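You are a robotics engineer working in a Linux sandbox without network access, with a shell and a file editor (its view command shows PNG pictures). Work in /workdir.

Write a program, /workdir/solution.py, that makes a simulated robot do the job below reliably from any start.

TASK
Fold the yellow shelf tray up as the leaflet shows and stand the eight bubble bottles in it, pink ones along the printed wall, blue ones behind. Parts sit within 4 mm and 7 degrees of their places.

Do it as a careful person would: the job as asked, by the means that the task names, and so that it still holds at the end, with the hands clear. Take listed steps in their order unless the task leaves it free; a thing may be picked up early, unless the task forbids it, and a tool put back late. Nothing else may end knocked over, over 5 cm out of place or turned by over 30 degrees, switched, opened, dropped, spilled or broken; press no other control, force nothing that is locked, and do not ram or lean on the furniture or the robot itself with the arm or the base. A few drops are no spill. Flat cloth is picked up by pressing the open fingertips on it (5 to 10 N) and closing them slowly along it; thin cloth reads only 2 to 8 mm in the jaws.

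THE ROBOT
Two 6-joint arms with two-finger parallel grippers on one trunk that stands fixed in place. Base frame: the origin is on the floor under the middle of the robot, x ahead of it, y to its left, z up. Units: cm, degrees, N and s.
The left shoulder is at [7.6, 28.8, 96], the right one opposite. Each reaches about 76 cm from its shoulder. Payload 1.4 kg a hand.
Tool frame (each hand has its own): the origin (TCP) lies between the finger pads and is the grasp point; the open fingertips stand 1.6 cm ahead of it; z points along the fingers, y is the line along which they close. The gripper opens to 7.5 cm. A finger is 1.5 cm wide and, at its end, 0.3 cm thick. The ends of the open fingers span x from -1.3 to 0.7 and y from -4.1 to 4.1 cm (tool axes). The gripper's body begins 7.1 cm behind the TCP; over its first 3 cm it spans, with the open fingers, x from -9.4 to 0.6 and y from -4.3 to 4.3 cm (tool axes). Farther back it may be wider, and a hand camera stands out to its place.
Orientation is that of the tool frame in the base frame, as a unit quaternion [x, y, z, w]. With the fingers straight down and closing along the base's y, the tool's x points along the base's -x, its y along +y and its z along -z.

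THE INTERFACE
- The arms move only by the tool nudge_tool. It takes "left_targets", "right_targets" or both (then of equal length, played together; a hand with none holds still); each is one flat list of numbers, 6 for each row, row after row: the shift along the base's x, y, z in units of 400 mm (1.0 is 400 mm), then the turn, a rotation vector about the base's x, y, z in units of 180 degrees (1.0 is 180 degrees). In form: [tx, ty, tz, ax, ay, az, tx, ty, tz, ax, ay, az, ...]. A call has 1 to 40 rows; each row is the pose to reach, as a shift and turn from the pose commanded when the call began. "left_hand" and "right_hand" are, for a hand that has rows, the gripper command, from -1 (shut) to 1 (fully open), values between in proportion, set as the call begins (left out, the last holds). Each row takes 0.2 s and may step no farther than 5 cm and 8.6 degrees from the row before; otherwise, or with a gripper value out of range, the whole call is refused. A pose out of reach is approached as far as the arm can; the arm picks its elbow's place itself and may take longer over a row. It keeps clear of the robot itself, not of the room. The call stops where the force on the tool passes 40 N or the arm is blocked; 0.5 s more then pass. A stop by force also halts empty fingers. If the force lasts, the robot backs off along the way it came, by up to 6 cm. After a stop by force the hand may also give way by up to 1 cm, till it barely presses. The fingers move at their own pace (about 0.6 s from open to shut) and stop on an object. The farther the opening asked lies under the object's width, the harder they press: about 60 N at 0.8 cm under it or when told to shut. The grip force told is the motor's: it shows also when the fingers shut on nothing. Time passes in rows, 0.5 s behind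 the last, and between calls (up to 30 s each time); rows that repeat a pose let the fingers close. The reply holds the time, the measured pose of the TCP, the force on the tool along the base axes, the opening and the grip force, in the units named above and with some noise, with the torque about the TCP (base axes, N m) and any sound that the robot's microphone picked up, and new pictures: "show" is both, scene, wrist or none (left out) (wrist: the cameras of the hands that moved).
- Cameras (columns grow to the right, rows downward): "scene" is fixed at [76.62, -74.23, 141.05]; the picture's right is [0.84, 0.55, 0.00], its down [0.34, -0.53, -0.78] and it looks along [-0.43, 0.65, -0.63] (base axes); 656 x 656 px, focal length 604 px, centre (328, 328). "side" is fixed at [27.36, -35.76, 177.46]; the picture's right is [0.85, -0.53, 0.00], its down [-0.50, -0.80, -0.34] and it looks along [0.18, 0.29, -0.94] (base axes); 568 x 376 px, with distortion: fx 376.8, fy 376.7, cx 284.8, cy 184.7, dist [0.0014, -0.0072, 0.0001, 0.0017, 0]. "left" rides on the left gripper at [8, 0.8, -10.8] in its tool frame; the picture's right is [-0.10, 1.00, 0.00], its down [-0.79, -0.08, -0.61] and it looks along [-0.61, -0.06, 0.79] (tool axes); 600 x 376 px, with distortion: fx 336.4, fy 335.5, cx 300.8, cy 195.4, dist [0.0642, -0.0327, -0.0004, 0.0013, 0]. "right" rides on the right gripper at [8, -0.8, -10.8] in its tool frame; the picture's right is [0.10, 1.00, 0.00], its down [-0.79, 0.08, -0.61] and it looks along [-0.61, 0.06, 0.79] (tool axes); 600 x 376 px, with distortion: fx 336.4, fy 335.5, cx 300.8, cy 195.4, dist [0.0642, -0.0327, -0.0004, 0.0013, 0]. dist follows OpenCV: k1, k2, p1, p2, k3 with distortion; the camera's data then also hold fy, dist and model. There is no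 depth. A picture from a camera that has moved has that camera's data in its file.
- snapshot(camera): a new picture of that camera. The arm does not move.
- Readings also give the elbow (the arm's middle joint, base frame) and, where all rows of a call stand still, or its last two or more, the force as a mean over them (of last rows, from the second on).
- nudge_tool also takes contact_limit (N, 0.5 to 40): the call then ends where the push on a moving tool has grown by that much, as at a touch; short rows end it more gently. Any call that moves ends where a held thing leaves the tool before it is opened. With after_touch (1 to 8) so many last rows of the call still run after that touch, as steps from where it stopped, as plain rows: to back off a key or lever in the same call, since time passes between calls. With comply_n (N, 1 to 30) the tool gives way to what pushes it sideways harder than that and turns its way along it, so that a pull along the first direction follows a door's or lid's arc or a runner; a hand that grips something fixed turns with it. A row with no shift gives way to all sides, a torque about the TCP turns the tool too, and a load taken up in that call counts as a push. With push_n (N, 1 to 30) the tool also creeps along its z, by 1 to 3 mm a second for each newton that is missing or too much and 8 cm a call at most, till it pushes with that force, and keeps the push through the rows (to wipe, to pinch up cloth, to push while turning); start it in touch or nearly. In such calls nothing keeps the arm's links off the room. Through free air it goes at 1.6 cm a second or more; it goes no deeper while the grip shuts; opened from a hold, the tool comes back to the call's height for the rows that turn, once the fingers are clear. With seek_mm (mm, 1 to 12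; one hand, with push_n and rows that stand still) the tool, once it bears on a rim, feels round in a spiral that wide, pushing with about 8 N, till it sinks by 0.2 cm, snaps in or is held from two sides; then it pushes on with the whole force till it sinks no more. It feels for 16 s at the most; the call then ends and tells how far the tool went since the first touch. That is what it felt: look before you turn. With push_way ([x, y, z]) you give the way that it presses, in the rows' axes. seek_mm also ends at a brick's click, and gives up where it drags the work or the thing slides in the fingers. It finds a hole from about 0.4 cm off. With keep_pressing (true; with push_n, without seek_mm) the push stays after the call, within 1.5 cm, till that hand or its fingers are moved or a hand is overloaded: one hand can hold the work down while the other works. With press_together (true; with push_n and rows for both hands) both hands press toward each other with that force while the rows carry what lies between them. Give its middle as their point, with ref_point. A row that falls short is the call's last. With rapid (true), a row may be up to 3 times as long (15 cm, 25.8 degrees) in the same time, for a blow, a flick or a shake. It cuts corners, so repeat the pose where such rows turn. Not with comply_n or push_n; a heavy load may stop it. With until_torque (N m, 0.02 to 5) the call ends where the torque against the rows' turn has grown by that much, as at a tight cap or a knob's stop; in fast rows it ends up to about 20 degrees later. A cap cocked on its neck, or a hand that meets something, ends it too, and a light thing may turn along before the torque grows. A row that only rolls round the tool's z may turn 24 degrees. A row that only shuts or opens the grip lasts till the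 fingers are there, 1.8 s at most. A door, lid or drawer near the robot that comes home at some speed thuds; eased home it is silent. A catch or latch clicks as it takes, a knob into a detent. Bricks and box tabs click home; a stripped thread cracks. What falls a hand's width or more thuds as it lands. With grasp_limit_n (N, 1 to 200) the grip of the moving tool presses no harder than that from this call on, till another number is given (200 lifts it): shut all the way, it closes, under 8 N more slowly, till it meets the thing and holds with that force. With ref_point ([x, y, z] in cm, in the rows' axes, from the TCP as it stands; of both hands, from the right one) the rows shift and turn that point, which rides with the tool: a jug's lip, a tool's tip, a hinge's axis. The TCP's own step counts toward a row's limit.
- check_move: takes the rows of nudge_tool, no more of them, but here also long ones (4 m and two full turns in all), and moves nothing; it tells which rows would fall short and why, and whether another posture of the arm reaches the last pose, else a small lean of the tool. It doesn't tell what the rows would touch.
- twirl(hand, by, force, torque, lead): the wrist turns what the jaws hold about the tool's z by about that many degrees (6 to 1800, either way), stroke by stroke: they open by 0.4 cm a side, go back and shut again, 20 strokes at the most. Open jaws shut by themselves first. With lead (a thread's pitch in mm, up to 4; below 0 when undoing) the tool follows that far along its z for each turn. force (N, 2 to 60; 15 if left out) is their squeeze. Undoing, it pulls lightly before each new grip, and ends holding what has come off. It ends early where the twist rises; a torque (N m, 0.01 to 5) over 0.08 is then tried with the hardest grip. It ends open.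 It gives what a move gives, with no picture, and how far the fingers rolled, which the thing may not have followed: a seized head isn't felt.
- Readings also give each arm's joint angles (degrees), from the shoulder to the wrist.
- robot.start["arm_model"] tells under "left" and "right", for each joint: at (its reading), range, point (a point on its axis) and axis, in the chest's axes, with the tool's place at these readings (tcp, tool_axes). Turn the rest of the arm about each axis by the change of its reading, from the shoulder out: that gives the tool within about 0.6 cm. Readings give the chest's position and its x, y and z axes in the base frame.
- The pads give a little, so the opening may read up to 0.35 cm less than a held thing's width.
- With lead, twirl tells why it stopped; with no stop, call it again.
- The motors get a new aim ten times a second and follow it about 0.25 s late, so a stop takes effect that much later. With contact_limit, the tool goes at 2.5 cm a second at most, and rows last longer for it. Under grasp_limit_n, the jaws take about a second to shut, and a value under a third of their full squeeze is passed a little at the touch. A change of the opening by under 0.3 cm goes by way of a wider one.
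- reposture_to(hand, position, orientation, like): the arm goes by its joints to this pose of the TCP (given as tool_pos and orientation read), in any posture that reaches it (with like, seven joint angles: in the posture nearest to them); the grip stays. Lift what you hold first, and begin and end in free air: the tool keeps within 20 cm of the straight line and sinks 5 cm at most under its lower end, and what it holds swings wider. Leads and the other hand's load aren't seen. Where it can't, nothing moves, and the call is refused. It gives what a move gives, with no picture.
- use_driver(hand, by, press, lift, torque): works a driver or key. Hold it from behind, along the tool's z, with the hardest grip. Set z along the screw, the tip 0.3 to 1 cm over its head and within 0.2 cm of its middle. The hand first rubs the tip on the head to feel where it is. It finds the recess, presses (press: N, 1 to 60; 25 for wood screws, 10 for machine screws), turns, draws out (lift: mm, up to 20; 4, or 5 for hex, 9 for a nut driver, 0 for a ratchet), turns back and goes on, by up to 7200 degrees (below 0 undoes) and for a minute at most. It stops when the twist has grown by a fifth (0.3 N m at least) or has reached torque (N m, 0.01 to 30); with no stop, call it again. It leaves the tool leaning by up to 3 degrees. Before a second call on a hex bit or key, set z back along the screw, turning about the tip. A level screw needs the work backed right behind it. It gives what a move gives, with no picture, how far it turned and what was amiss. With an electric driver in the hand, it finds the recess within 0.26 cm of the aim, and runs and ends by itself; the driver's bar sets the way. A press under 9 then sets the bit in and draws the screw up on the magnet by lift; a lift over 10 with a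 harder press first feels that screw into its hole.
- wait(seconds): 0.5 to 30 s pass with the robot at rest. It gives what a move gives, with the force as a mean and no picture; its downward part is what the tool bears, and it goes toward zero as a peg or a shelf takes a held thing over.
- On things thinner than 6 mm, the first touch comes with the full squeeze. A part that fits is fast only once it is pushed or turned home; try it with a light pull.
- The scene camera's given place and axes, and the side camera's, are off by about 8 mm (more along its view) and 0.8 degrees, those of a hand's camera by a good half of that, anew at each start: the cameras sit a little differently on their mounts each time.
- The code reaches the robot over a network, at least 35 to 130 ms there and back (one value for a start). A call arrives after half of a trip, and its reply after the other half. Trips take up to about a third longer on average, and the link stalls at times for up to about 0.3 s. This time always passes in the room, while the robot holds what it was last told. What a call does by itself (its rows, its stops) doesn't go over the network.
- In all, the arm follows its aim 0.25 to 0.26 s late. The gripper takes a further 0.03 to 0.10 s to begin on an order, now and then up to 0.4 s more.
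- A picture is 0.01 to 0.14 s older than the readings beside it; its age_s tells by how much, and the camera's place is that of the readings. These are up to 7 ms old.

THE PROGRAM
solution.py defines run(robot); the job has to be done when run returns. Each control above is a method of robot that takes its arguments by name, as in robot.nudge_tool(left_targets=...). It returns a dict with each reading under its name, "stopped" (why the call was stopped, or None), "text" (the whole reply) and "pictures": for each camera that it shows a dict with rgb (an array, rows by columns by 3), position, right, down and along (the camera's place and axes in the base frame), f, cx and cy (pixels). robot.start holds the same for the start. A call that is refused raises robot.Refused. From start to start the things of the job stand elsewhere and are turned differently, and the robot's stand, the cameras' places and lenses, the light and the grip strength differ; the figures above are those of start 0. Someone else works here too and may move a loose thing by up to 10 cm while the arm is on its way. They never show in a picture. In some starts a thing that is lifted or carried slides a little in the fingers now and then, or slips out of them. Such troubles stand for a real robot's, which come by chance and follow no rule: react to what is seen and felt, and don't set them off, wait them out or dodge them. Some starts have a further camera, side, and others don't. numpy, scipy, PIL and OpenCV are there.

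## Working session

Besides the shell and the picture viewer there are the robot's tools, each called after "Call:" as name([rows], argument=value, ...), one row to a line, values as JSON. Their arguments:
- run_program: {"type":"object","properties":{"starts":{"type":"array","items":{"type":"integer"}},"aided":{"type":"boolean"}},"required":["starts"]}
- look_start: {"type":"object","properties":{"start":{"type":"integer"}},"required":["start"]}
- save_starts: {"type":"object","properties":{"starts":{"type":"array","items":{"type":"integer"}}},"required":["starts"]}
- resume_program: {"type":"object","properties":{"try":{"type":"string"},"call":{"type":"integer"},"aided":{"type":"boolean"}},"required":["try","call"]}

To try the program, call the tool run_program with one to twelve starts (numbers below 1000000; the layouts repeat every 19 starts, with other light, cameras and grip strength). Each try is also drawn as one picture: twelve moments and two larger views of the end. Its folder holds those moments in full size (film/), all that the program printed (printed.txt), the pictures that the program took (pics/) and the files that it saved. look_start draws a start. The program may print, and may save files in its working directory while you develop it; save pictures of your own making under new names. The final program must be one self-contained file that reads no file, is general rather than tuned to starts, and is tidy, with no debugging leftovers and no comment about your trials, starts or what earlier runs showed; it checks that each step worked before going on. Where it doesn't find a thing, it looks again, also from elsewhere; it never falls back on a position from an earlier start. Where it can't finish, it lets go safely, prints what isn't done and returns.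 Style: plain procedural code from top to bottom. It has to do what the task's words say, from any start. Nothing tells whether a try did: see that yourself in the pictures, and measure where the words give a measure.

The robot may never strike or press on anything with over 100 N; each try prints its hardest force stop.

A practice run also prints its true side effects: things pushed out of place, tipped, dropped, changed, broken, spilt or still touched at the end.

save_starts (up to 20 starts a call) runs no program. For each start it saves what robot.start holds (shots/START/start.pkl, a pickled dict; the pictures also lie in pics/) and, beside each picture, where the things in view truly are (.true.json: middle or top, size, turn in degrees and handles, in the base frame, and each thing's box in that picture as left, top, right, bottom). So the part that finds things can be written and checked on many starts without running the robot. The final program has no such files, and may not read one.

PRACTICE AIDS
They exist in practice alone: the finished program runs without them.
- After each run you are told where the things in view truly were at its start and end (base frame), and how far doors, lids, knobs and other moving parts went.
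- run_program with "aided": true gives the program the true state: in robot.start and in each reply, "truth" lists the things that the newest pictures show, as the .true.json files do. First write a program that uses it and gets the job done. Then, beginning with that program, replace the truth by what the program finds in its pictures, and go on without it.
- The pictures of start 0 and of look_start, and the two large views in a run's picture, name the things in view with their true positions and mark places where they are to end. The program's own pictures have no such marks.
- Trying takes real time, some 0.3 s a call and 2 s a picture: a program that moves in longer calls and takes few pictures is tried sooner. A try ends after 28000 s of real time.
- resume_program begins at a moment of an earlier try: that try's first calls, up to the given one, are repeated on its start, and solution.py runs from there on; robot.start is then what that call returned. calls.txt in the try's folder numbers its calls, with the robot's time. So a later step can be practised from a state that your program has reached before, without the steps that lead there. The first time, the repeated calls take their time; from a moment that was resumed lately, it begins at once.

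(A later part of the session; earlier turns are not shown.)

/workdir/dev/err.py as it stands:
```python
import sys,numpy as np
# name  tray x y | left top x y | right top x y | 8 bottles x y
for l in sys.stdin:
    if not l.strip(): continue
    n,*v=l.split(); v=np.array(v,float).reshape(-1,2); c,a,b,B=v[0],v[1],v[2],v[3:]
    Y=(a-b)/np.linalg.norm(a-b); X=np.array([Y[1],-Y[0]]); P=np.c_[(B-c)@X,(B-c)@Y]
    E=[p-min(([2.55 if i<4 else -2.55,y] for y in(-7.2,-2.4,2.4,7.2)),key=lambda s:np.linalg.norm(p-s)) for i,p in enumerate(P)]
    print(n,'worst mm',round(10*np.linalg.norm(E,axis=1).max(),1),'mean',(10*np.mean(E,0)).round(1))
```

Call:
run_program(starts=[110,111,112,113,114,115,116,117,118,119])

```text
start 110: the program ran to its end; ended at 1671 s after 1003 calls; force stops 0; side effects: none; picture: runs/139_start110/film.png
truly, at the start (base frame, cm): yellow shelf tray middle [50.7, -2.4, 74.1], turned -97.0 degrees; small bubble bottle middle [35.7, 20.1, 79.9], turned -3.0 degrees; small bubble bottle middle [36.6, -32.6, 79.9], turned 19.0 degrees; small bubble bottle middle [40.0, 32.3, 79.9], turned 72.0 degrees; small bubble bottle middle [36.7, -45.6, 79.9], turned -94.0 degrees; small bubble bottle middle [53.4, -32.4, 79.9], turned -51.0 degrees; small bubble bottle middle [53.1, 24.0, 79.9], turned -92.0 degrees; small bubble bottle middle [53.3, -42.9, 79.9], turned 21.0 degrees; small bubble bottle middle [62.8, 25.9, 79.9], turned 76.0 degrees; yellow shelf tray right front ear middle [41.6, -14.0, 74.1], turned to 0.0 degrees (shut 90.0, open 0.0); yellow shelf tray right inner wall middle [48.6, -20.8, 74.1], turned to -0.0 degrees (shut 90.0, open 0.0); yellow shelf tray right wall top middle [48.9, -18.1, 74.1], turned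 to -0.0 degrees (shut 90.0, open 0.0); yellow shelf tray right outer wall middle [49.2, -15.3, 74.1], turned to 0.0 degrees (shut 90.0, open 0.0); yellow shelf tray front wall middle [42.9, -1.5, 74.1], turned to -0.0 degrees (shut 90.0, open 0.0); yellow shelf tray right back ear middle [57.0, -15.8, 74.1], turned to -0.0 degrees (shut 90.0, open 0.0); yellow shelf tray back wall middle [58.6, -3.3, 74.1], turned to -0.0 degrees (shut 90.0, open 0.0)
truly, at the end (base frame, cm): yellow shelf tray middle [42.2, 2.1, 74.1], turned -89.0 degrees; small bubble bottle middle [44.7, 9.2, 80.2], turned 15.0 degrees; small bubble bottle middle [44.6, -0.4, 80.2], turned 28.0 degrees; small bubble bottle middle [44.6, 4.3, 80.2], turned 68.0 degrees; small bubble bottle middle [44.8, -5.0, 80.2], turned -66.0 degrees; small bubble bottle middle [39.5, -0.6, 80.2], turned -46.0 degrees; small bubble bottle middle [39.7, 4.6, 80.2], turned -59.0 degrees; small bubble bottle middle [39.7, -5.1, 80.2], turned 38.0 degrees; small bubble bottle middle [39.5, 9.3, 80.2], turned 79.0 degrees; yellow shelf tray left wall top middle [42.0, 12.3, 79.0], turned to 91.7 degrees (shut 90.0, open 0.0); yellow shelf tray left front ear middle [38.9, 12.2, 76.5], turned to 89.4 degrees (shut 90.0, open 0.0); yellow shelf tray left outer wall middle [42.0, 12.6, 76.6], turned to 89.4 degrees (shut 90.0, open 0.0); yellow shelf tray left inner wall middle [42.1, 11.9, 76.6], turned to 87.4 degrees (shut 90.0, open 0.0); yellow shelf tray right wall top middle [42.3, -8.2, 79.0], turned to 92.3 degrees (shut 90.0, open 0.0); yellow shelf tray right front ear middle [39.1, -8.2, 76.5], turned to 89.4 degrees (shut 90.0, open 0.0); yellow shelf tray left back ear middle [45.3, 12.3, 76.6], turned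 to 89.4 degrees (shut 90.0, open 0.0)
truly, parts that move: yellow shelf tray right front ear turns from 90 (shut) to 0 (open) degrees: 0 at the start, -18.5 to 148.5 on the way, 89.4 at the end; yellow shelf tray right inner wall turns from 90 (shut) to 0 (open) degrees: -0 at the start, -0 to 108.7 on the way, 86.9 at the end; yellow shelf tray right wall top turns from 90 (shut) to 0 (open) degrees: -0 at the start, -0 to 98.2 on the way, 92.3 at the end; yellow shelf tray right outer wall turns from 90 (shut) to 0 (open) degrees: 0 at the start, 0 to 90.5 on the way, 89.4 at the end; yellow shelf tray front wall turns from 90 (shut) to 0 (open) degrees: -0 at the start, -0 to 144.7 on the way, 88.4 at the end; yellow shelf tray right back ear turns from 90 (shut) to 0 (open) degrees: -0 at the start, -22.6 to 139.9 on the way, 89.4 at the end; yellow shelf tray back wall turns from 90 (shut) to 0 (open) degrees: -0 at the start, -0 to 146.3 on the way, 86 at the end; yellow shelf tray left front ear turns from 90 (shut) to 0 (open) degrees: -0 at the start, -7.2 to 151.9 on the way, 89.4 at the end

start 111: the program ran to its end; ended at 1583 s after 970 calls; force stops 1, the hardest at 40 N; side effects: none; picture: runs/139_start111/film.png
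truly, at the start (base frame, cm): yellow shelf tray middle [36.7, -2.9, 74.1], turned -114.0 degrees; small bubble bottle middle [30.9, 24.4, 79.9], turned 30.0 degrees; small bubble bottle middle [32.6, -31.3, 79.9], turned 12.0 degrees; small bubble bottle middle [32.9, 38.2, 79.9], turned 30.0 degrees; small bubble bottle middle [32.3, -44.1, 79.9], turned 22.0 degrees; small bubble bottle middle [44.0, -29.8, 79.9], turned -2.0 degrees; small bubble bottle middle [47.7, 17.5, 79.9], turned 2.0 degrees; small bubble bottle middle [40.3, -44.4, 79.9], turned 46.0 degrees; small bubble bottle middle [38.6, 30.6, 79.9], turned 65.0 degrees; yellow shelf tray right wall top middle [30.2, -17.3, 74.1], turned to -0.0 degrees (shut 90.0, open 0.0); yellow shelf tray right outer wall middle [31.4, -14.8, 74.1], turned to 0.0 degrees (shut 90.0, open 0.0); yellow shelf tray right inner wall middle [29.1, -19.8, 74.1], turned to -0.0 degrees (shut 90.0, open 0.0); yellow shelf tray right front ear middle [24.5, -11.2, 74.1], turned to 0.0 degrees (shut 90.0, open 0.0); yellow shelf tray right back ear middle [38.7, -17.6, 74.1], turned to 0.0 degrees (shut 90.0, open 0.0); yellow shelf tray front wall middle [29.5, 0.3, 74.1], turned to -0.0 degrees (shut 90.0, open 0.0); yellow shelf tray back wall middle [44.0, -6.2, 74.2], turned to -0.0 degrees (shut 90.0, open 0.0)
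truly, at the end (base frame, cm): yellow shelf tray middle [40.1, 1.6, 74.1], turned -90.0 degrees; small bubble bottle middle [42.7, 3.9, 80.2], turned 43.0 degrees; small bubble bottle middle [42.5, -0.7, 80.2], turned 16.0 degrees; small bubble bottle middle [42.7, 8.9, 80.2], turned 14.0 degrees; small bubble bottle middle [42.7, -5.6, 80.2], turned 50.0 degrees; small bubble bottle middle [37.6, -0.9, 80.2], turned -1.0 degrees; small bubble bottle middle [37.7, 8.9, 80.2], turned 18.0 degrees; small bubble bottle middle [37.7, -5.4, 80.2], turned 69.0 degrees; small bubble bottle middle [37.6, 3.9, 80.2], turned 63.0 degrees; yellow shelf tray left wall top middle [40.1, 11.9, 79.0], turned to 91.4 degrees (shut 90.0, open 0.0); yellow shelf tray left front ear middle [37.0, 11.8, 76.5], turned to 89.4 degrees (shut 90.0, open 0.0); yellow shelf tray left outer wall middle [40.1, 12.2, 76.6], turned to 89.4 degrees (shut 90.0, open 0.0); yellow shelf tray left inner wall middle [40.1, 11.5, 76.6], turned to 87.8 degrees (shut 90.0, open 0.0); yellow shelf tray right wall top middle [40.1, -8.6, 79.0], turned to 90.1 degrees (shut 90.0, open 0.0); yellow shelf tray left back ear middle [43.3, 11.9, 76.6], turned to 89.4 degrees (shut 90.0, open 0.0); yellow shelf tray right front ear middle [37.0, -8.6, 76.5], turned to 89.4 degrees (shut 90.0, open 0.0)
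truly, parts that move: yellow shelf tray right wall top turns from 90 (shut) to 0 (open) degrees: -0 at the start, -0.1 to 98.2 on the way, 90.1 at the end; yellow shelf tray right outer wall turns from 90 (shut) to 0 (open) degrees: 0 at the start, 0 to 90.5 on the way, 89.4 at the end; yellow shelf tray right inner wall turns from 90 (shut) to 0 (open) degrees: -0 at the start, -0 to 105.3 on the way, 89.1 at the end; yellow shelf tray right front ear turns from 90 (shut) to 0 (open) degrees: 0 at the start, -17.7 to 148.8 on the way, 89.4 at the end; yellow shelf tray right back ear turns from 90 (shut) to 0 (open) degrees: 0 at the start, -23.3 to 141.1 on the way, 89.4 at the end; yellow shelf tray front wall turns from 90 (shut) to 0 (open) degrees: -0 at the start, -0 to 144.4 on the way, 88.3 at the end; yellow shelf tray back wall turns from 90 (shut) to 0 (open) degrees: -0 at the start, -0 to 146.5 on the way, 86.8 at the end; yellow shelf tray left front ear turns from 90 (shut) to 0 (open) degrees: -0 at the start, -6.4 to 152.2 on the way, 89.4 at the end

start 112: the program ran to its end; ended at 1430 s after 830 calls; force stops 0; side effects: none; picture: runs/139_start112/film.png
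truly, at the start (base frame, cm): yellow shelf tray middle [51.9, -10.3, 74.1], turned -89.0 degrees; small bubble bottle middle [42.8, 19.6, 79.9], turned 73.0 degrees; small bubble bottle middle [41.8, -38.3, 79.9], turned 18.0 degrees; small bubble bottle middle [37.8, 31.7, 79.9], turned 5.0 degrees; small bubble bottle middle [46.4, -52.6, 79.9], turned 73.0 degrees; small bubble bottle middle [49.1, -38.1, 79.9], turned -24.0 degrees; small bubble bottle middle [60.8, 14.3, 79.9], turned -23.0 degrees; small bubble bottle middle [62.7, -47.3, 79.9], turned 112.0 degrees; small bubble bottle middle [44.7, 26.9, 79.9], turned 32.0 degrees; yellow shelf tray right inner wall middle [52.2, -28.8, 74.1], turned to -0.0 degrees (shut 90.0, open 0.0); yellow shelf tray right front ear middle [44.3, -23.0, 74.1], turned to 0.0 degrees (shut 90.0, open 0.0); yellow shelf tray left inner wall middle [51.5, 8.2, 74.1], turned to -0.0 degrees (shut 90.0, open 0.0)
truly, at the end (base frame, cm): yellow shelf tray middle [42.0, 1.6, 74.1], turned -90.0 degrees; small bubble bottle middle [44.6, 8.7, 80.2], turned 87.0 degrees; small bubble bottle middle [44.5, -0.8, 80.2], turned 32.0 degrees; small bubble bottle middle [44.5, 4.1, 80.2], turned 1.0 degrees; small bubble bottle middle [44.5, -5.5, 80.2], turned 103.0 degrees; small bubble bottle middle [39.5, -0.8, 80.2], turned -13.0 degrees; small bubble bottle middle [39.4, 8.9, 80.2], turned -9.0 degrees; small bubble bottle middle [39.3, -5.7, 80.2], turned 130.0 degrees; small bubble bottle middle [39.5, 4.1, 80.2], turned 35.0 degrees; yellow shelf tray left wall top middle [42.0, 11.9, 79.0], turned to 93.2 degrees (shut 90.0, open 0.0); yellow shelf tray left front ear middle [38.8, 11.9, 76.5], turned to 89.4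 degrees (shut 90.0, open 0.0); yellow shelf tray left outer wall middle [42.0, 12.2, 76.6], turned to 89.4 degrees (shut 90.0, open 0.0); yellow shelf tray left inner wall middle [42.0, 11.5, 76.6], turned to 85.9 degrees (shut 90.0, open 0.0); yellow shelf tray right wall top middle [42.0, -8.6, 79.0], turned to 92.9 degrees (shut 90.0, open 0.0); yellow shelf tray right front ear middle [38.8, -8.6, 76.5], turned to 89.4 degrees (shut 90.0, open 0.0); yellow shelf tray left back ear middle [45.2, 11.8, 76.6], turned to 89.4 degrees (shut 90.0, open 0.0)
truly, parts that move: yellow shelf tray right inner wall turns from 90 (shut) to 0 (open) degrees: -0 at the start, -0 to 109.4 on the way, 86.3 at the end; yellow shelf tray right front ear turns from 90 (shut) to 0 (open) degrees: 0 at the start, -5.2 to 151.5 on the way, 89.4 at the end; yellow shelf tray left inner wall turns from 90 (shut) to 0 (open) degrees: -0 at the start, -0 to 106.6 on the way, 85.9 at the end; yellow shelf tray right wall top turns from 90 (shut) to 0 (open) degrees: -0 at the start, -0 to 98.1 on the way, 92.9 at the end; yellow shelf tray right outer wall turns from 90 (shut) to 0 (open) degrees: 0 at the start, 0 to 90.5 on the way, 89.4 at the end; yellow shelf tray front wall turns from 90 (shut) to 0 (open) degrees: -0 at the start, -0 to 143.9 on the way, 88.5 at the end; yellow shelf tray right back ear turns from 90 (shut) to 0 (open) degrees: -0 at the start, -9.8 to 142.4 on the way, 89.4 at the end; yellow shelf tray left front ear turns from 90 (shut) to 0 (open) degrees: -0 at the start, -16.4 to 145.7 on the way, 89.4 at the end

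start 113: the program ran to its end; ended at 1612 s after 946 calls; force stops 0; side effects: none; picture: runs/139_start113/film.png
truly, at the start (base frame, cm): yellow shelf tray middle [37.7, -10.1, 74.1], turned -69.0 degrees; small bubble bottle middle [37.6, 20.0, 79.9], turned -171.0 degrees; small bubble bottle middle [35.7, -40.1, 79.9], turned 20.0 degrees; small bubble bottle middle [33.1, 29.6, 79.9], turned 43.0 degrees; small bubble bottle middle [32.1, -52.9, 79.9], turned 39.0 degrees; small bubble bottle middle [57.5, -33.6, 79.9], turned 7.0 degrees; small bubble bottle middle [50.0, 17.3, 79.9], turned -33.0 degrees; small bubble bottle middle [43.8, -41.3, 79.9], turned 14.0 degrees; small bubble bottle middle [48.4, 30.6, 79.9], turned 125.0 degrees; yellow shelf tray right front ear middle [35.0, -24.6, 74.1], turned to 0.0 degrees (shut 90.0, open 0.0); yellow shelf tray front wall middle [30.4, -12.9, 74.1], turned to -0.0 degrees (shut 90.0, open 0.0); yellow shelf tray right outer wall middle [42.4, -22.2, 74.1], turned to 0.0 degrees (shut 90.0, open 0.0); yellow shelf tray right wall top middle [43.5, -24.8, 74.1], turned to -0.0 degrees (shut 90.0, open 0.0); yellow shelf tray right inner wall middle [44.4, -27.3, 74.1], turned to -0.0 degrees (shut 90.0, open 0.0); yellow shelf tray right back ear middle [49.5, -19.0, 74.1], turned to -0.0 degrees (shut 90.0, open 0.0); yellow shelf tray back wall middle [45.1, -7.2, 74.1], turned to -0.0 degrees (shut 90.0, open 0.0)
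truly, at the end (base frame, cm): yellow shelf tray middle [40.4, 2.3, 74.1], turned -89.0 degrees; small bubble bottle middle [42.9, 4.9, 80.2], turned -152.0 degrees; small bubble bottle middle [43.1, -0.2, 80.2], turned 41.0 degrees; small bubble bottle middle [42.8, 9.7, 80.2], turned 45.0 degrees; small bubble bottle middle [43.1, -4.8, 80.2], turned 81.0 degrees; small bubble bottle middle [37.7, -0.3, 80.2], turned 13.0 degrees; small bubble bottle middle [37.9, 9.5, 80.2], turned -22.0 degrees; small bubble bottle middle [37.9, -5.0, 80.2], turned 28.0 degrees; small bubble bottle middle [38.0, 4.8, 80.2], turned 125.0 degrees; yellow shelf tray left wall top middle [40.2, 12.5, 79.0], turned to 92.4 degrees (shut 90.0, open 0.0); yellow shelf tray left front ear middle [37.1, 12.5, 76.5], turned to 89.4 degrees (shut 90.0, open 0.0); yellow shelf tray left outer wall middle [40.2, 12.8, 76.6], turned to 89.4 degrees (shut 90.0, open 0.0); yellow shelf tray left inner wall middle [40.3, 12.1, 76.6], turned to 86.7 degrees (shut 90.0, open 0.0); yellow shelf tray left back ear middle [43.5, 12.5, 76.6], turned to 89.4 degrees (shut 90.0, open 0.0); yellow shelf tray right wall top middle [40.5, -7.9, 79.0], turned to 92.1 degrees (shut 90.0, open 0.0); yellow shelf tray right front ear middle [37.4, -8.0, 76.5], turned to 89.4 degrees (shut 90.0, open 0.0)
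truly, parts that move: yellow shelf tray right front ear turns from 90 (shut) to 0 (open) degrees: 0 at the start, -18.7 to 150.7 on the way, 89.4 at the end; yellow shelf tray front wall turns from 90 (shut) to 0 (open) degrees: -0 at the start, -0 to 144.8 on the way, 88.3 at the end; yellow shelf tray right outer wall turns from 90 (shut) to 0 (open) degrees: 0 at the start, 0 to 90.6 on the way, 89.4 at the end; yellow shelf tray right wall top turns from 90 (shut) to 0 (open) degrees: -0 at the start, -0 to 96.5 on the way, 92.1 at the end; yellow shelf tray right inner wall turns from 90 (shut) to 0 (open) degrees: -0 at the start, -0 to 110.1 on the way, 87 at the end; yellow shelf tray right back ear turns from 90 (shut) to 0 (open) degrees: -0 at the start, -22.1 to 141.7 on the way, 89.4 at the end; yellow shelf tray back wall turns from 90 (shut) to 0 (open) degrees: -0 at the start, -0 to 146.1 on the way, 86.7 at the end; yellow shelf tray left inner wall turns from 90 (shut) to 0 (open) degrees: -0 at the start, -0 to 107.9 on the way, 86.7 at the end

start 114: the program ran to its end; ended at 1558 s after 916 calls; force stops 0; side effects: none; picture: runs/139_start114/film.png
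truly, at the start (base frame, cm): yellow shelf tray middle [44.0, -1.8, 74.1], turned -108.0 degrees; small bubble bottle middle [41.3, 25.5, 79.9], turned 4.0 degrees; small bubble bottle middle [42.9, -30.2, 79.9], turned 167.0 degrees; small bubble bottle middle [44.5, 34.3, 79.9], turned 35.0 degrees; small bubble bottle middle [36.6, -38.7, 79.9], turned 72.0 degrees; small bubble bottle middle [56.8, -29.0, 79.9], turned 7.0 degrees; small bubble bottle middle [49.6, 22.2, 79.9], turned -28.0 degrees; small bubble bottle middle [58.8, -42.8, 79.9], turned 13.0 degrees; small bubble bottle middle [63.6, 21.7, 79.9], turned 69.0 degrees; yellow shelf tray right inner wall middle [38.2, -19.4, 74.1], turned to -0.0 degrees (shut 90.0, open 0.0); yellow shelf tray left front ear middle [40.6, 12.5, 74.1], turned to -0.0 degrees (shut 90.0, open 0.0); yellow shelf tray right wall top middle [39.0, -16.8, 74.1], turned to -0.0 degrees (shut 90.0, open 0.0); yellow shelf tray left inner wall middle [49.8, 15.8, 74.1], turned to -0.0 degrees (shut 90.0, open 0.0)
truly, at the end (base frame, cm): yellow shelf tray middle [42.8, 1.7, 74.1], turned -90.0 degrees; small bubble bottle middle [45.5, 9.0, 80.2], turned 10.0 degrees; small bubble bottle middle [45.3, -0.6, 80.2], turned 168.0 degrees; small bubble bottle middle [45.5, 4.2, 80.2], turned 27.0 degrees; small bubble bottle middle [45.4, -5.3, 80.2], turned 89.0 degrees; small bubble bottle middle [40.2, -0.8, 80.2], turned 7.0 degrees; small bubble bottle middle [40.2, 8.9, 80.2], turned -19.0 degrees; small bubble bottle middle [40.2, -5.4, 80.2], turned 28.0 degrees; small bubble bottle middle [40.3, 4.2, 80.2], turned 75.0 degrees; yellow shelf tray left wall top middle [42.8, 12.0, 79.0], turned to 92.6 degrees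 (shut 90.0, open 0.0); yellow shelf tray left front ear middle [39.7, 11.9, 76.5], turned to 89.4 degrees (shut 90.0, open 0.0); yellow shelf tray left outer wall middle [42.8, 12.3, 76.6], turned to 89.4 degrees (shut 90.0, open 0.0); yellow shelf tray left inner wall middle [42.8, 11.6, 76.6], turned to 86.5 degrees (shut 90.0, open 0.0); yellow shelf tray right wall top middle [42.8, -8.5, 79.0], turned to 91.8 degrees (shut 90.0, open 0.0); yellow shelf tray right front ear middle [39.6, -8.5, 76.5], turned to 89.4 degrees (shut 90.0, open 0.0); yellow shelf tray left back ear middle [46.1, 11.9, 76.6], turned to 89.4 degrees (shut 90.0, open 0.0)
truly, parts that move: yellow shelf tray right inner wall turns from 90 (shut) to 0 (open) degrees: -0 at the start, -0 to 111.5 on the way, 87.3 at the end; yellow shelf tray left front ear turns from 90 (shut) to 0 (open) degrees: -0 at the start, -17.4 to 147 on the way, 89.4 at the end; yellow shelf tray right wall top turns from 90 (shut) to 0 (open) degrees: -0 at the start, -0 to 98 on the way, 91.8 at the end; yellow shelf tray left inner wall turns from 90 (shut) to 0 (open) degrees: -0 at the start, -0 to 108 on the way, 86.5 at the end; yellow shelf tray right front ear turns from 90 (shut) to 0 (open) degrees: 0 at the start, -6.1 to 154 on the way, 89.4 at the end; yellow shelf tray right outer wall turns from 90 (shut) to 0 (open) degrees: 0 at the start, 0 to 90.5 on the way, 89.4 at the end; yellow shelf tray right back ear turns from 90 (shut) to 0 (open) degrees: -0 at the start, -9.5 to 145.6 on the way, 89.4 at the end; yellow shelf tray front wall turns from 90 (shut) to 0 (open) degrees: -0 at the start, -0 to 144.3 on the way, 88.7 at the end

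start 115: the program ran to its end; ended at 1566 s after 924 calls; force stops 0; side effects: none; picture: runs/139_start115/film.png
truly, at the start (base frame, cm): yellow shelf tray middle [44.5, -2.1, 74.1], turned -109.0 degrees; small bubble bottle middle [36.2, 18.0, 79.9], turned 18.0 degrees; small bubble bottle middle [37.3, -36.8, 79.9], turned 17.0 degrees; small bubble bottle middle [40.6, 32.6, 79.9], turned -108.0 degrees; small bubble bottle middle [42.5, -44.1, 79.9], turned 63.0 degrees; small bubble bottle middle [47.4, -34.2, 79.9], turned 60.0 degrees; small bubble bottle middle [54.5, 26.1, 79.9], turned -2.0 degrees; small bubble bottle middle [59.7, -33.3, 79.9], turned 111.0 degrees; small bubble bottle middle [64.0, 30.8, 79.9], turned 67.0 degrees; yellow shelf tray left front ear middle [41.4, 12.3, 74.1], turned to -0.0 degrees (shut 90.0, open 0.0); yellow shelf tray front wall middle [37.1, 0.5, 74.1], turned to -0.0 degrees (shut 90.0, open 0.0); yellow shelf tray left outer wall middle [48.9, 10.2, 74.1], turned to 0.0 degrees (shut 90.0, open 0.0); yellow shelf tray left wall top middle [49.8, 12.8, 74.1], turned to -0.0 degrees (shut 90.0, open 0.0); yellow shelf tray left inner wall middle [50.7, 15.4, 74.1], turned to -0.0 degrees (shut 90.0, open 0.0); yellow shelf tray right front ear middle [33.0, -11.3, 74.1], turned to 0.0 degrees (shut 90.0, open 0.0); yellow shelf tray left back ear middle [56.0, 7.1, 74.1], turned to 0.0 degrees (shut 90.0, open 0.0)
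truly, at the end (base frame, cm): yellow shelf tray middle [41.6, 1.7, 74.1], turned -90.0 degrees; small bubble bottle middle [44.3, 8.8, 80.2], turned 39.0 degrees; small bubble bottle middle [44.1, -0.7, 80.2], turned 30.0 degrees; small bubble bottle middle [44.1, 4.0, 80.2], turned -113.0 degrees; small bubble bottle middle [44.0, -5.6, 80.2], turned 85.0 degrees; small bubble bottle middle [39.2, -0.7, 80.2], turned 67.0 degrees; small bubble bottle middle [39.2, 4.2, 80.2], turned 1.0 degrees; small bubble bottle middle [39.1, -5.4, 80.2], turned 115.0 degrees; small bubble bottle middle [39.1, 8.9, 80.2], turned 65.0 degrees; yellow shelf tray left wall top middle [41.7, 11.9, 79.0], turned to 92.6 degrees (shut 90.0, open 0.0); yellow shelf tray left front ear middle [38.5, 11.9, 76.5], turned to 89.4 degrees (shut 90.0, open 0.0); yellow shelf tray left outer wall middle [41.7, 12.2, 76.6], turned to 89.4 degrees (shut 90.0, open 0.0); yellow shelf tray left inner wall middle [41.7, 11.5, 76.6], turned to 86.5 degrees (shut 90.0, open 0.0); yellow shelf tray right wall top middle [41.6, -8.5, 79.0], turned to 92.3 degrees (shut 90.0, open 0.0); yellow shelf tray left back ear middle [44.7, 11.9, 76.4], turned to 89.5 degrees (shut 90.0, open 0.0); yellow shelf tray right front ear middle [38.4, -8.5, 76.5], turned to 89.4 degrees (shut 90.0, open 0.0)
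truly, parts that move: yellow shelf tray left front ear turns from 90 (shut) to 0 (open) degrees: -0 at the start, -17.3 to 148.2 on the way, 89.4 at the end; yellow shelf tray front wall turns from 90 (shut) to 0 (open) degrees: -0 at the start, -0 to 144.3 on the way, 88.9 at the end; yellow shelf tray left outer wall turns from 90 (shut) to 0 (open) degrees: 0 at the start, 0 to 90.6 on the way, 89.4 at the end; yellow shelf tray left wall top turns from 90 (shut) to 0 (open) degrees: -0 at the start, -0 to 98.5 on the way, 92.6 at the end; yellow shelf tray left inner wall turns from 90 (shut) to 0 (open) degrees: -0 at the start, -0 to 106.4 on the way, 86.5 at the end; yellow shelf tray right front ear turns from 90 (shut) to 0 (open) degrees: 0 at the start, -6 to 150.9 on the way, 89.4 at the end; yellow shelf tray left back ear turns from 90 (shut) to 0 (open) degrees: 0 at the start, -22.5 to 142 on the way, 89.5 at the end; yellow shelf tray right inner wall turns from 90 (shut) to 0 (open) degrees: -0 at the start, -0 to 110.7 on the way, 86.9 at the end

start 116: the program ran to its end; ended at 1528 s after 926 calls; force stops 0; side effects: none; picture: runs/139_start116/film.png
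truly, at the start (base frame, cm): yellow shelf tray middle [36.9, 9.8, 74.1], turned -101.0 degrees; small bubble bottle middle [25.3, 26.2, 79.9], turned 12.0 degrees; small bubble bottle middle [28.5, -23.7, 79.9], turned 19.0 degrees; small bubble bottle middle [26.9, 47.7, 79.9], turned 22.0 degrees; small bubble bottle middle [26.2, -33.7, 79.9], turned 56.0 degrees; small bubble bottle middle [42.7, -20.7, 79.9], turned -128.0 degrees; small bubble bottle middle [48.4, 27.0, 79.9], turned -2.0 degrees; small bubble bottle middle [33.6, -32.7, 79.9], turned -72.0 degrees; small bubble bottle middle [43.5, 39.9, 79.9], turned 129.0 degrees; yellow shelf tray right inner wall middle [33.4, -8.4, 74.1], turned to -0.0 degrees (shut 90.0, open 0.0); yellow shelf tray right wall top middle [33.9, -5.7, 74.1], turned to -0.0 degrees (shut 90.0, open 0.0); yellow shelf tray left front ear middle [31.7, 23.6, 74.1], turned to -0.0 degrees (shut 90.0, open 0.0); yellow shelf tray left inner wall middle [40.4, 28.0, 74.1], turned to -0.0 degrees (shut 90.0, open 0.0); yellow shelf tray right outer wall middle [34.4, -3.0, 74.1], turned to 0.0 degrees (shut 90.0, open 0.0); yellow shelf tray left wall top middle [39.9, 25.3, 74.1], turned to -0.0 degrees (shut 90.0, open 0.0); yellow shelf tray right back ear middle [42.2, -4.0, 74.1], turned to -0.0 degrees (shut 90.0, open 0.0)
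truly, at the end (base frame, cm): yellow shelf tray middle [42.4, 1.9, 74.1], turned -90.0 degrees; small bubble bottle middle [45.1, 4.4, 80.2], turned 22.0 degrees; small bubble bottle middle [44.9, -0.4, 80.2], turned 5.0 degrees; small bubble bottle middle [45.0, 9.0, 80.2], turned -20.0 degrees; small bubble bottle middle [44.8, -5.2, 80.2], turned 62.0 degrees; small bubble bottle middle [39.9, -5.3, 80.2], turned -140.0 degrees; small bubble bottle middle [40.0, 4.3, 80.2], turned 2.0 degrees; small bubble bottle middle [39.7, -0.5, 80.2], turned -64.0 degrees; small bubble bottle middle [40.0, 9.1, 80.2], turned 113.0 degrees; yellow shelf tray left wall top middle [42.4, 12.1, 79.0], turned to 93.3 degrees (shut 90.0, open 0.0); yellow shelf tray left front ear middle [39.3, 12.1, 76.5], turned to 89.4 degrees (shut 90.0, open 0.0); yellow shelf tray left outer wall middle [42.4, 12.5, 76.6], turned to 89.4 degrees (shut 90.0, open 0.0); yellow shelf tray left inner wall middle [42.4, 11.8, 76.6], turned to 85.8 degrees (shut 90.0, open 0.0); yellow shelf tray left back ear middle [45.6, 12.1, 76.6], turned to 89.4 degrees (shut 90.0, open 0.0); yellow shelf tray right wall top middle [42.4, -8.3, 79.0], turned to 90.8 degrees (shut 90.0, open 0.0); yellow shelf tray right front ear middle [39.2, -8.3, 76.5], turned to 89.4 degrees (shut 90.0, open 0.0)
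truly, parts that move: yellow shelf tray right inner wall turns from 90 (shut) to 0 (open) degrees: -0 at the start, -0 to 110.4 on the way, 88.4 at the end; yellow shelf tray right wall top turns from 90 (shut) to 0 (open) degrees: -0 at the start, -0 to 98.4 on the way, 90.8 at the end; yellow shelf tray left front ear turns from 90 (shut) to 0 (open) degrees: -0 at the start, -5.3 to 151.2 on the way, 89.4 at the end; yellow shelf tray left inner wall turns from 90 (shut) to 0 (open) degrees: -0 at the start, -0 to 106.4 on the way, 85.8 at the end; yellow shelf tray right outer wall turns from 90 (shut) to 0 (open) degrees: 0 at the start, 0 to 90.5 on the way, 89.4 at the end; yellow shelf tray left wall top turns from 90 (shut) to 0 (open) degrees: -0 at the start, -0 to 98.6 on the way, 93.3 at the end; yellow shelf tray right back ear turns from 90 (shut) to 0 (open) degrees: -0 at the start, -24.3 to 143.5 on the way, 89.4 at the end; yellow shelf tray left outer wall turns from 90 (shut) to 0 (open) degrees: 0 at the start, 0 to 90.6 on the way, 89.4 at the end

start 117: the program ran to its end; ended at 1492 s after 874 calls; force stops 1, the hardest at 40 N; side effects: none; picture: runs/139_start117/film.png
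truly, at the start (base frame, cm): yellow shelf tray middle [48.2, -2.2, 74.1], turned -77.0 degrees; small bubble bottle middle [36.2, 14.2, 79.9], turned -18.0 degrees; small bubble bottle middle [38.0, -37.0, 79.9], turned 26.0 degrees; small bubble bottle middle [38.5, 32.1, 79.9], turned 40.0 degrees; small bubble bottle middle [42.4, -44.9, 79.9], turned -51.0 degrees; small bubble bottle middle [57.8, -27.6, 79.9], turned 142.0 degrees; small bubble bottle middle [42.7, 24.4, 79.9], turned 94.0 degrees; small bubble bottle middle [55.4, -50.1, 79.9], turned 110.0 degrees; small bubble bottle middle [64.5, 28.2, 79.9], turned 104.0 degrees; yellow shelf tray left front ear middle [37.8, 8.2, 74.1], turned to -0.0 degrees (shut 90.0, open 0.0); yellow shelf tray left wall top middle [44.7, 13.1, 74.1], turned to -0.0 degrees (shut 90.0, open 0.0); yellow shelf tray left outer wall middle [45.3, 10.4, 74.1], turned to 0.0 degrees (shut 90.0, open 0.0); yellow shelf tray left inner wall middle [44.0, 15.8, 74.1], turned to -0.0 degrees (shut 90.0, open 0.0); yellow shelf tray front wall middle [40.5, -4.0, 74.1], turned to -0.0 degrees (shut 90.0, open 0.0); yellow shelf tray left back ear middle [53.0, 11.8, 74.1], turned to 0.0 degrees (shut 90.0, open 0.0); yellow shelf tray right front ear middle [43.5, -16.2, 74.1], turned to 0.0 degrees (shut 90.0, open 0.0)
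truly, at the end (base frame, cm): yellow shelf tray middle [43.0, 2.1, 74.1], turned -90.0 degrees; small bubble bottle middle [45.5, 9.3, 80.2], turned 9.0 degrees; small bubble bottle middle [45.6, -0.2, 80.2], turned 39.0 degrees; small bubble bottle middle [45.4, 4.5, 80.2], turned 36.0 degrees; small bubble bottle middle [45.4, -5.1, 80.2], turned -27.0 degrees; small bubble bottle middle [40.4, -0.6, 80.2], turned 140.0 degrees; small bubble bottle middle [40.5, 4.5, 80.2], turned 102.0 degrees; small bubble bottle middle [40.6, -5.1, 80.2], turned 134.0 degrees; small bubble bottle middle [40.5, 9.3, 80.2], turned 105.0 degrees; yellow shelf tray left wall top middle [42.9, 12.4, 79.1], turned to 88.0 degrees (shut 90.0, open 0.0); yellow shelf tray left front ear middle [39.8, 12.3, 76.5], turned to 89.4 degrees (shut 90.0, open 0.0); yellow shelf tray left outer wall middle [42.9, 12.7, 76.6], turned to 89.4 degrees (shut 90.0, open 0.0); yellow shelf tray left inner wall middle [42.9, 12.0, 76.7], turned to 91.2 degrees (shut 90.0, open 0.0); yellow shelf tray right wall top middle [43.0, -8.1, 79.0], turned to 92.9 degrees (shut 90.0, open 0.0); yellow shelf tray right front ear middle [39.9, -8.1, 76.5], turned to 89.4 degrees (shut 90.0, open 0.0); yellow shelf tray left back ear middle [46.2, 12.4, 76.6], turned to 89.4 degrees (shut 90.0, open 0.0)
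truly, parts that move: yellow shelf tray left front ear turns from 90 (shut) to 0 (open) degrees: -0 at the start, -16.8 to 145.6 on the way, 89.4 at the end; yellow shelf tray left wall top turns from 90 (shut) to 0 (open) degrees: -0 at the start, -0.1 to 98.4 on the way, 88 at the end; yellow shelf tray left outer wall turns from 90 (shut) to 0 (open) degrees: 0 at the start, 0 to 90.6 on the way, 89.4 at the end; yellow shelf tray left inner wall turns from 90 (shut) to 0 (open) degrees: -0 at the start, -0.1 to 106 on the way, 91.2 at the end; yellow shelf tray front wall turns from 90 (shut) to 0 (open) degrees: -0 at the start, -0 to 144 on the way, 89.2 at the end; yellow shelf tray left back ear turns from 90 (shut) to 0 (open) degrees: 0 at the start, -22.5 to 139.4 on the way, 89.4 at the end; yellow shelf tray right front ear turns from 90 (shut) to 0 (open) degrees: 0 at the start, -5.5 to 147.4 on the way, 89.4 at the end; yellow shelf tray right inner wall turns from 90 (shut) to 0 (open) degrees: -0 at the start, -0 to 111.5 on the way, 86.3 at the end

start 118: the program ran to its end; ended at 1533 s after 912 calls; force stops 0; side effects: none; picture: runs/139_start118/film.png
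truly, at the start (base frame, cm): yellow shelf tray middle [48.9, 7.8, 74.1], turned -65.0 degrees; small bubble bottle middle [36.8, 36.1, 79.9], turned 3.0 degrees; small bubble bottle middle [40.0, -19.9, 79.9], turned 102.0 degrees; small bubble bottle middle [40.9, 49.3, 79.9], turned 117.0 degrees; small bubble bottle middle [44.9, -38.5, 79.9], turned 76.0 degrees; small bubble bottle middle [52.0, -22.8, 79.9], turned -81.0 degrees; small bubble bottle middle [58.7, 30.4, 79.9], turned 2.0 degrees; small bubble bottle middle [57.6, -32.4, 79.9], turned -15.0 degrees; small bubble bottle middle [62.1, 38.5, 79.9], turned 36.0 degrees; yellow shelf tray left inner wall middle [41.0, 24.6, 74.1], turned to -0.0 degrees (shut 90.0, open 0.0); yellow shelf tray left wall top middle [42.2, 22.1, 74.1], turned to -0.0 degrees (shut 90.0, open 0.0); yellow shelf tray left outer wall middle [43.4, 19.6, 74.1], turned to 0.0 degrees (shut 90.0, open 0.0); yellow shelf tray left front ear middle [36.5, 15.9, 74.1], turned to -0.0 degrees (shut 90.0, open 0.0)
truly, at the end (base frame, cm): yellow shelf tray middle [42.1, 2.7, 74.1], turned -90.0 degrees; small bubble bottle middle [44.6, 5.0, 80.2], turned -8.0 degrees; small bubble bottle middle [44.7, 0.3, 80.2], turned 83.0 degrees; small bubble bottle middle [44.4, 9.8, 80.2], turned 87.0 degrees; small bubble bottle middle [44.5, -4.6, 80.2], turned 90.0 degrees; small bubble bottle middle [39.5, -4.6, 80.2], turned -88.0 degrees; small bubble bottle middle [39.4, 5.2, 80.2], turned 1.0 degrees; small bubble bottle middle [39.6, 0.2, 80.2], turned -10.0 degrees; small bubble bottle middle [39.5, 10.0, 80.2], turned 27.0 degrees; yellow shelf tray left wall top middle [42.0, 12.9, 79.0], turned to 89.9 degrees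 (shut 90.0, open 0.0); yellow shelf tray left front ear middle [38.9, 12.9, 76.5], turned to 89.4 degrees (shut 90.0, open 0.0); yellow shelf tray left outer wall middle [42.0, 13.2, 76.6], turned to 89.4 degrees (shut 90.0, open 0.0); yellow shelf tray left inner wall middle [42.0, 12.5, 76.6], turned to 89.2 degrees (shut 90.0, open 0.0); yellow shelf tray left back ear middle [45.2, 12.9, 76.5], turned to 89.4 degrees (shut 90.0, open 0.0); yellow shelf tray right wall top middle [42.1, -7.6, 79.0], turned to 90.5 degrees (shut 90.0, open 0.0); yellow shelf tray right front ear middle [38.9, -7.6, 76.5], turned to 89.4 degrees (shut 90.0, open 0.0)
truly, parts that move: yellow shelf tray left inner wall turns from 90 (shut) to 0 (open) degrees: -0 at the start, -0 to 112.6 on the way, 89.2 at the end; yellow shelf tray left wall top turns from 90 (shut) to 0 (open) degrees: -0 at the start, -0 to 98.9 on the way, 89.9 at the end; yellow shelf tray left outer wall turns from 90 (shut) to 0 (open) degrees: 0 at the start, 0 to 90.6 on the way, 89.4 at the end; yellow shelf tray left front ear turns from 90 (shut) to 0 (open) degrees: -0 at the start, -18.5 to 153.2 on the way, 89.4 at the end; yellow shelf tray left back ear turns from 90 (shut) to 0 (open) degrees: 0 at the start, -22.6 to 140.2 on the way, 89.4 at the end; yellow shelf tray front wall turns from 90 (shut) to 0 (open) degrees: -0 at the start, -0 to 144.7 on the way, 88.3 at the end; yellow shelf tray right front ear turns from 90 (shut) to 0 (open) degrees: 0 at the start, -7.3 to 146.3 on the way, 89.4 at the end; yellow shelf tray back wall turns from 90 (shut) to 0 (open) degrees: -0 at the start, -0 to 146.3 on the way, 88.1 at the end

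start 119: the program ran to its end; ended at 1643 s after 979 calls; force stops 1, the hardest at 40 N; side effects: none; picture: runs/139_start119/film.png
truly, at the start (base frame, cm): yellow shelf tray middle [31.8, 4.7, 74.1], turned -99.0 degrees; small bubble bottle middle [20.5, 18.7, 79.9], turned 11.0 degrees; small bubble bottle middle [27.7, -31.1, 79.9], turned 19.0 degrees; small bubble bottle middle [42.5, 30.4, 79.9], turned 26.0 degrees; small bubble bottle middle [22.9, -41.5, 79.9], turned 67.0 degrees; small bubble bottle middle [35.6, -28.0, 79.9], turned -17.0 degrees; small bubble bottle middle [28.9, 32.7, 79.9], turned -12.0 degrees; small bubble bottle middle [50.2, -37.7, 79.9], turned 52.0 degrees; small bubble bottle middle [47.6, 39.1, 79.9], turned 43.0 degrees; yellow shelf tray left outer wall middle [33.8, 17.6, 74.1], turned to 0.0 degrees (shut 90.0, open 0.0); yellow shelf tray left wall top middle [34.2, 20.3, 74.1], turned to -0.0 degrees (shut 90.0, open 0.0); yellow shelf tray left back ear middle [41.4, 16.0, 74.1], turned to 0.0 degrees (shut 90.0, open 0.0); yellow shelf tray left inner wall middle [34.6, 23.0, 74.1], turned to -0.0 degrees (shut 90.0, open 0.0); yellow shelf tray left front ear middle [26.0, 18.3, 74.1], turned to -0.0 degrees (shut 90.0, open 0.0); yellow shelf tray back wall middle [39.6, 3.5, 74.1], turned to -0.0 degrees (shut 90.0, open 0.0); yellow shelf tray front wall middle [24.0, 5.9, 74.1], turned to -0.0 degrees (shut 90.0, open 0.0)
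truly, at the end (base frame, cm): yellow shelf tray middle [40.0, 1.9, 74.1], turned -90.0 degrees; small bubble bottle middle [42.4, 9.1, 80.2], turned 10.0 degrees; small bubble bottle middle [42.6, -0.6, 80.2], turned 24.0 degrees; small bubble bottle middle [42.6, 4.3, 80.2], turned 25.0 degrees; small bubble bottle middle [42.5, -5.2, 80.2], turned 86.0 degrees; small bubble bottle middle [37.5, -0.5, 80.2], turned -20.0 degrees; small bubble bottle middle [37.4, 4.3, 80.2], turned -20.0 degrees; small bubble bottle middle [37.3, -5.5, 80.2], turned 63.0 degrees; small bubble bottle middle [37.3, 9.0, 80.2], turned 28.0 degrees; yellow shelf tray left wall top middle [40.0, 12.1, 79.1], turned to 85.8 degrees (shut 90.0, open 0.0); yellow shelf tray left front ear middle [36.8, 12.1, 76.5], turned to 89.4 degrees (shut 90.0, open 0.0); yellow shelf tray left outer wall middle [40.0, 12.4, 76.6], turned to 89.4 degrees (shut 90.0, open 0.0); yellow shelf tray left inner wall middle [40.0, 11.7, 76.7], turned to 93.3 degrees (shut 90.0, open 0.0); yellow shelf tray left back ear middle [43.2, 12.1, 76.6], turned to 89.4 degrees (shut 90.0, open 0.0); yellow shelf tray right wall top middle [40.1, -8.4, 79.1], turned to 88.6 degrees (shut 90.0, open 0.0); yellow shelf tray right front ear middle [36.9, -8.3, 76.5], turned to 89.4 degrees (shut 90.0, open 0.0)
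truly, parts that move: yellow shelf tray left outer wall turns from 90 (shut) to 0 (open) degrees: 0 at the start, 0 to 90.6 on the way, 89.4 at the end; yellow shelf tray left wall top turns from 90 (shut) to 0 (open) degrees: -0 at the start, -0.1 to 98.7 on the way, 85.8 at the end; yellow shelf tray left back ear turns from 90 (shut) to 0 (open) degrees: 0 at the start, -5.6 to 163.5 on the way, 89.4 at the end; yellow shelf tray left inner wall turns from 90 (shut) to 0 (open) degrees: -0 at the start, -0.1 to 105 on the way, 93.3 at the end; yellow shelf tray left front ear turns from 90 (shut) to 0 (open) degrees: -0 at the start, -4.8 to 145.8 on the way, 89.4 at the end; yellow shelf tray back wall turns from 90 (shut) to 0 (open) degrees: -0 at the start, -0 to 144 on the way, 86.6 at the end; yellow shelf tray front wall turns from 90 (shut) to 0 (open) degrees: -0 at the start, -0 to 143.8 on the way, 88.2 at the end; yellow shelf tray right inner wall turns from 90 (shut) to 0 (open) degrees: -0 at the start, -0 to 110.7 on the way, 90.5 at the end
```

```bash
cd /workdir && cp solution.py good_v2.py && python3 dev/err.py <<'EOF'
110 42.2 2.1 42.0 12.3 42.3 -8.2 44.7 9.2 44.6 -0.4 44.6 4.3 44.8 -5.0 39.5 -0.6 39.7 4.6 39.7 -5.1 39.5 9.3
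111 40.1 1.6 40.1 11.9 40.1 -8.6 42.7 3.9 42.5 -0.7 42.7 8.9 42.7 -5.6 37.6 -0.9 37.7 8.9 37.7 -5.4 37.6 3.9
112 42.0 1.6 42.0 11.9 42.0 -8.6 44.6 8.7 44.5 -0.8 44.5 4.1 44.5 -5.5 39.5 -0.8 39.4 8.9 39.3 -5.7 39.5 4.1
113 40.4 2.3 40.2 12.5 40.5 -7.9 42.9 4.9 43.1 -0.2 42.8 9.7 43.1 -4.8 37.7 -0.3 37.9 9.5 37.9 -5.0 38.0 4.8
114 42.8 1.7 42.8 12.0 42.8 -8.5 45.5 9.0 45.3 -0.6 45.5 4.2 45.4 -5.3 40.2 -0.8 40.2 8.9 40.2 -5.4 40.3 4.2
115 41.6 1.7 41.7 11.9 41.6 -8.5 44.3 8.8 44.1 -0.7 44.1 4.0 44.0 -5.6 39.2 -0.7 39.2 4.2 39.1 -5.4 39.1 8.9
116 42.4 1.9 42.4 12.1 42.4 -8.3 45.1 4.4 44.9 -0.4 45.0 9.0 44.8 -5.2 39.9 -5.3 40.0 4.3 39.7 -0.5 40.0 9.1
117 43.0 2.1 42.9 12.4 43.0 -8.1 45.5 9.3 45.6 -0.2 45.4 4.5 45.4 -5.1 40.4 -0.6 40.5 4.5 40.6 -5.1 40.5 9.3
118 42.1 2.7 42.0 12.9 42.1 -7.6 44.6 5.0 44.7 0.3 44.4 9.8 44.5 -4.6 39.5 -4.6 39.4 5.2 39.6 0.2 39.5 10.0
119 40.0 1.9 40.0 12.1 40.1 -8.4 42.4 9.1 42.6 -0.6 42.6 4.3 42.5 -5.2 37.5 -0.5 37.4 4.3 37.3 -5.5 37.3 9.0
EOF
for s in 110 111 112 113 114 115 116 117 118 119; do echo "== $s"; cat runs/139_start$s/printed.txt | head -20; done
```

```text
110 worst mm 3.2 mean [-0.6 -0.6]
111 worst mm 2.5 mean [0.5 0.3]
112 worst mm 1.8 mean [-0.3  0.2]
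113 worst mm 2.5 mean [0.3 0.2]
114 worst mm 2.1 mean [0.3 0.7]
115 worst mm 1.6 mean [ 0.4 -0.1]
116 worst mm 1.8 mean [0.3 0.3]
117 worst mm 2.9 mean [-0.1 -0.2]
118 worst mm 2.4 mean [-0.8 -0.4]
119 worst mm 2.6 mean [-0.5 -0.4]
== 110
== 111
== 112
== 113
== 114
== 115
== 116
== 117
== 118
== 119
```

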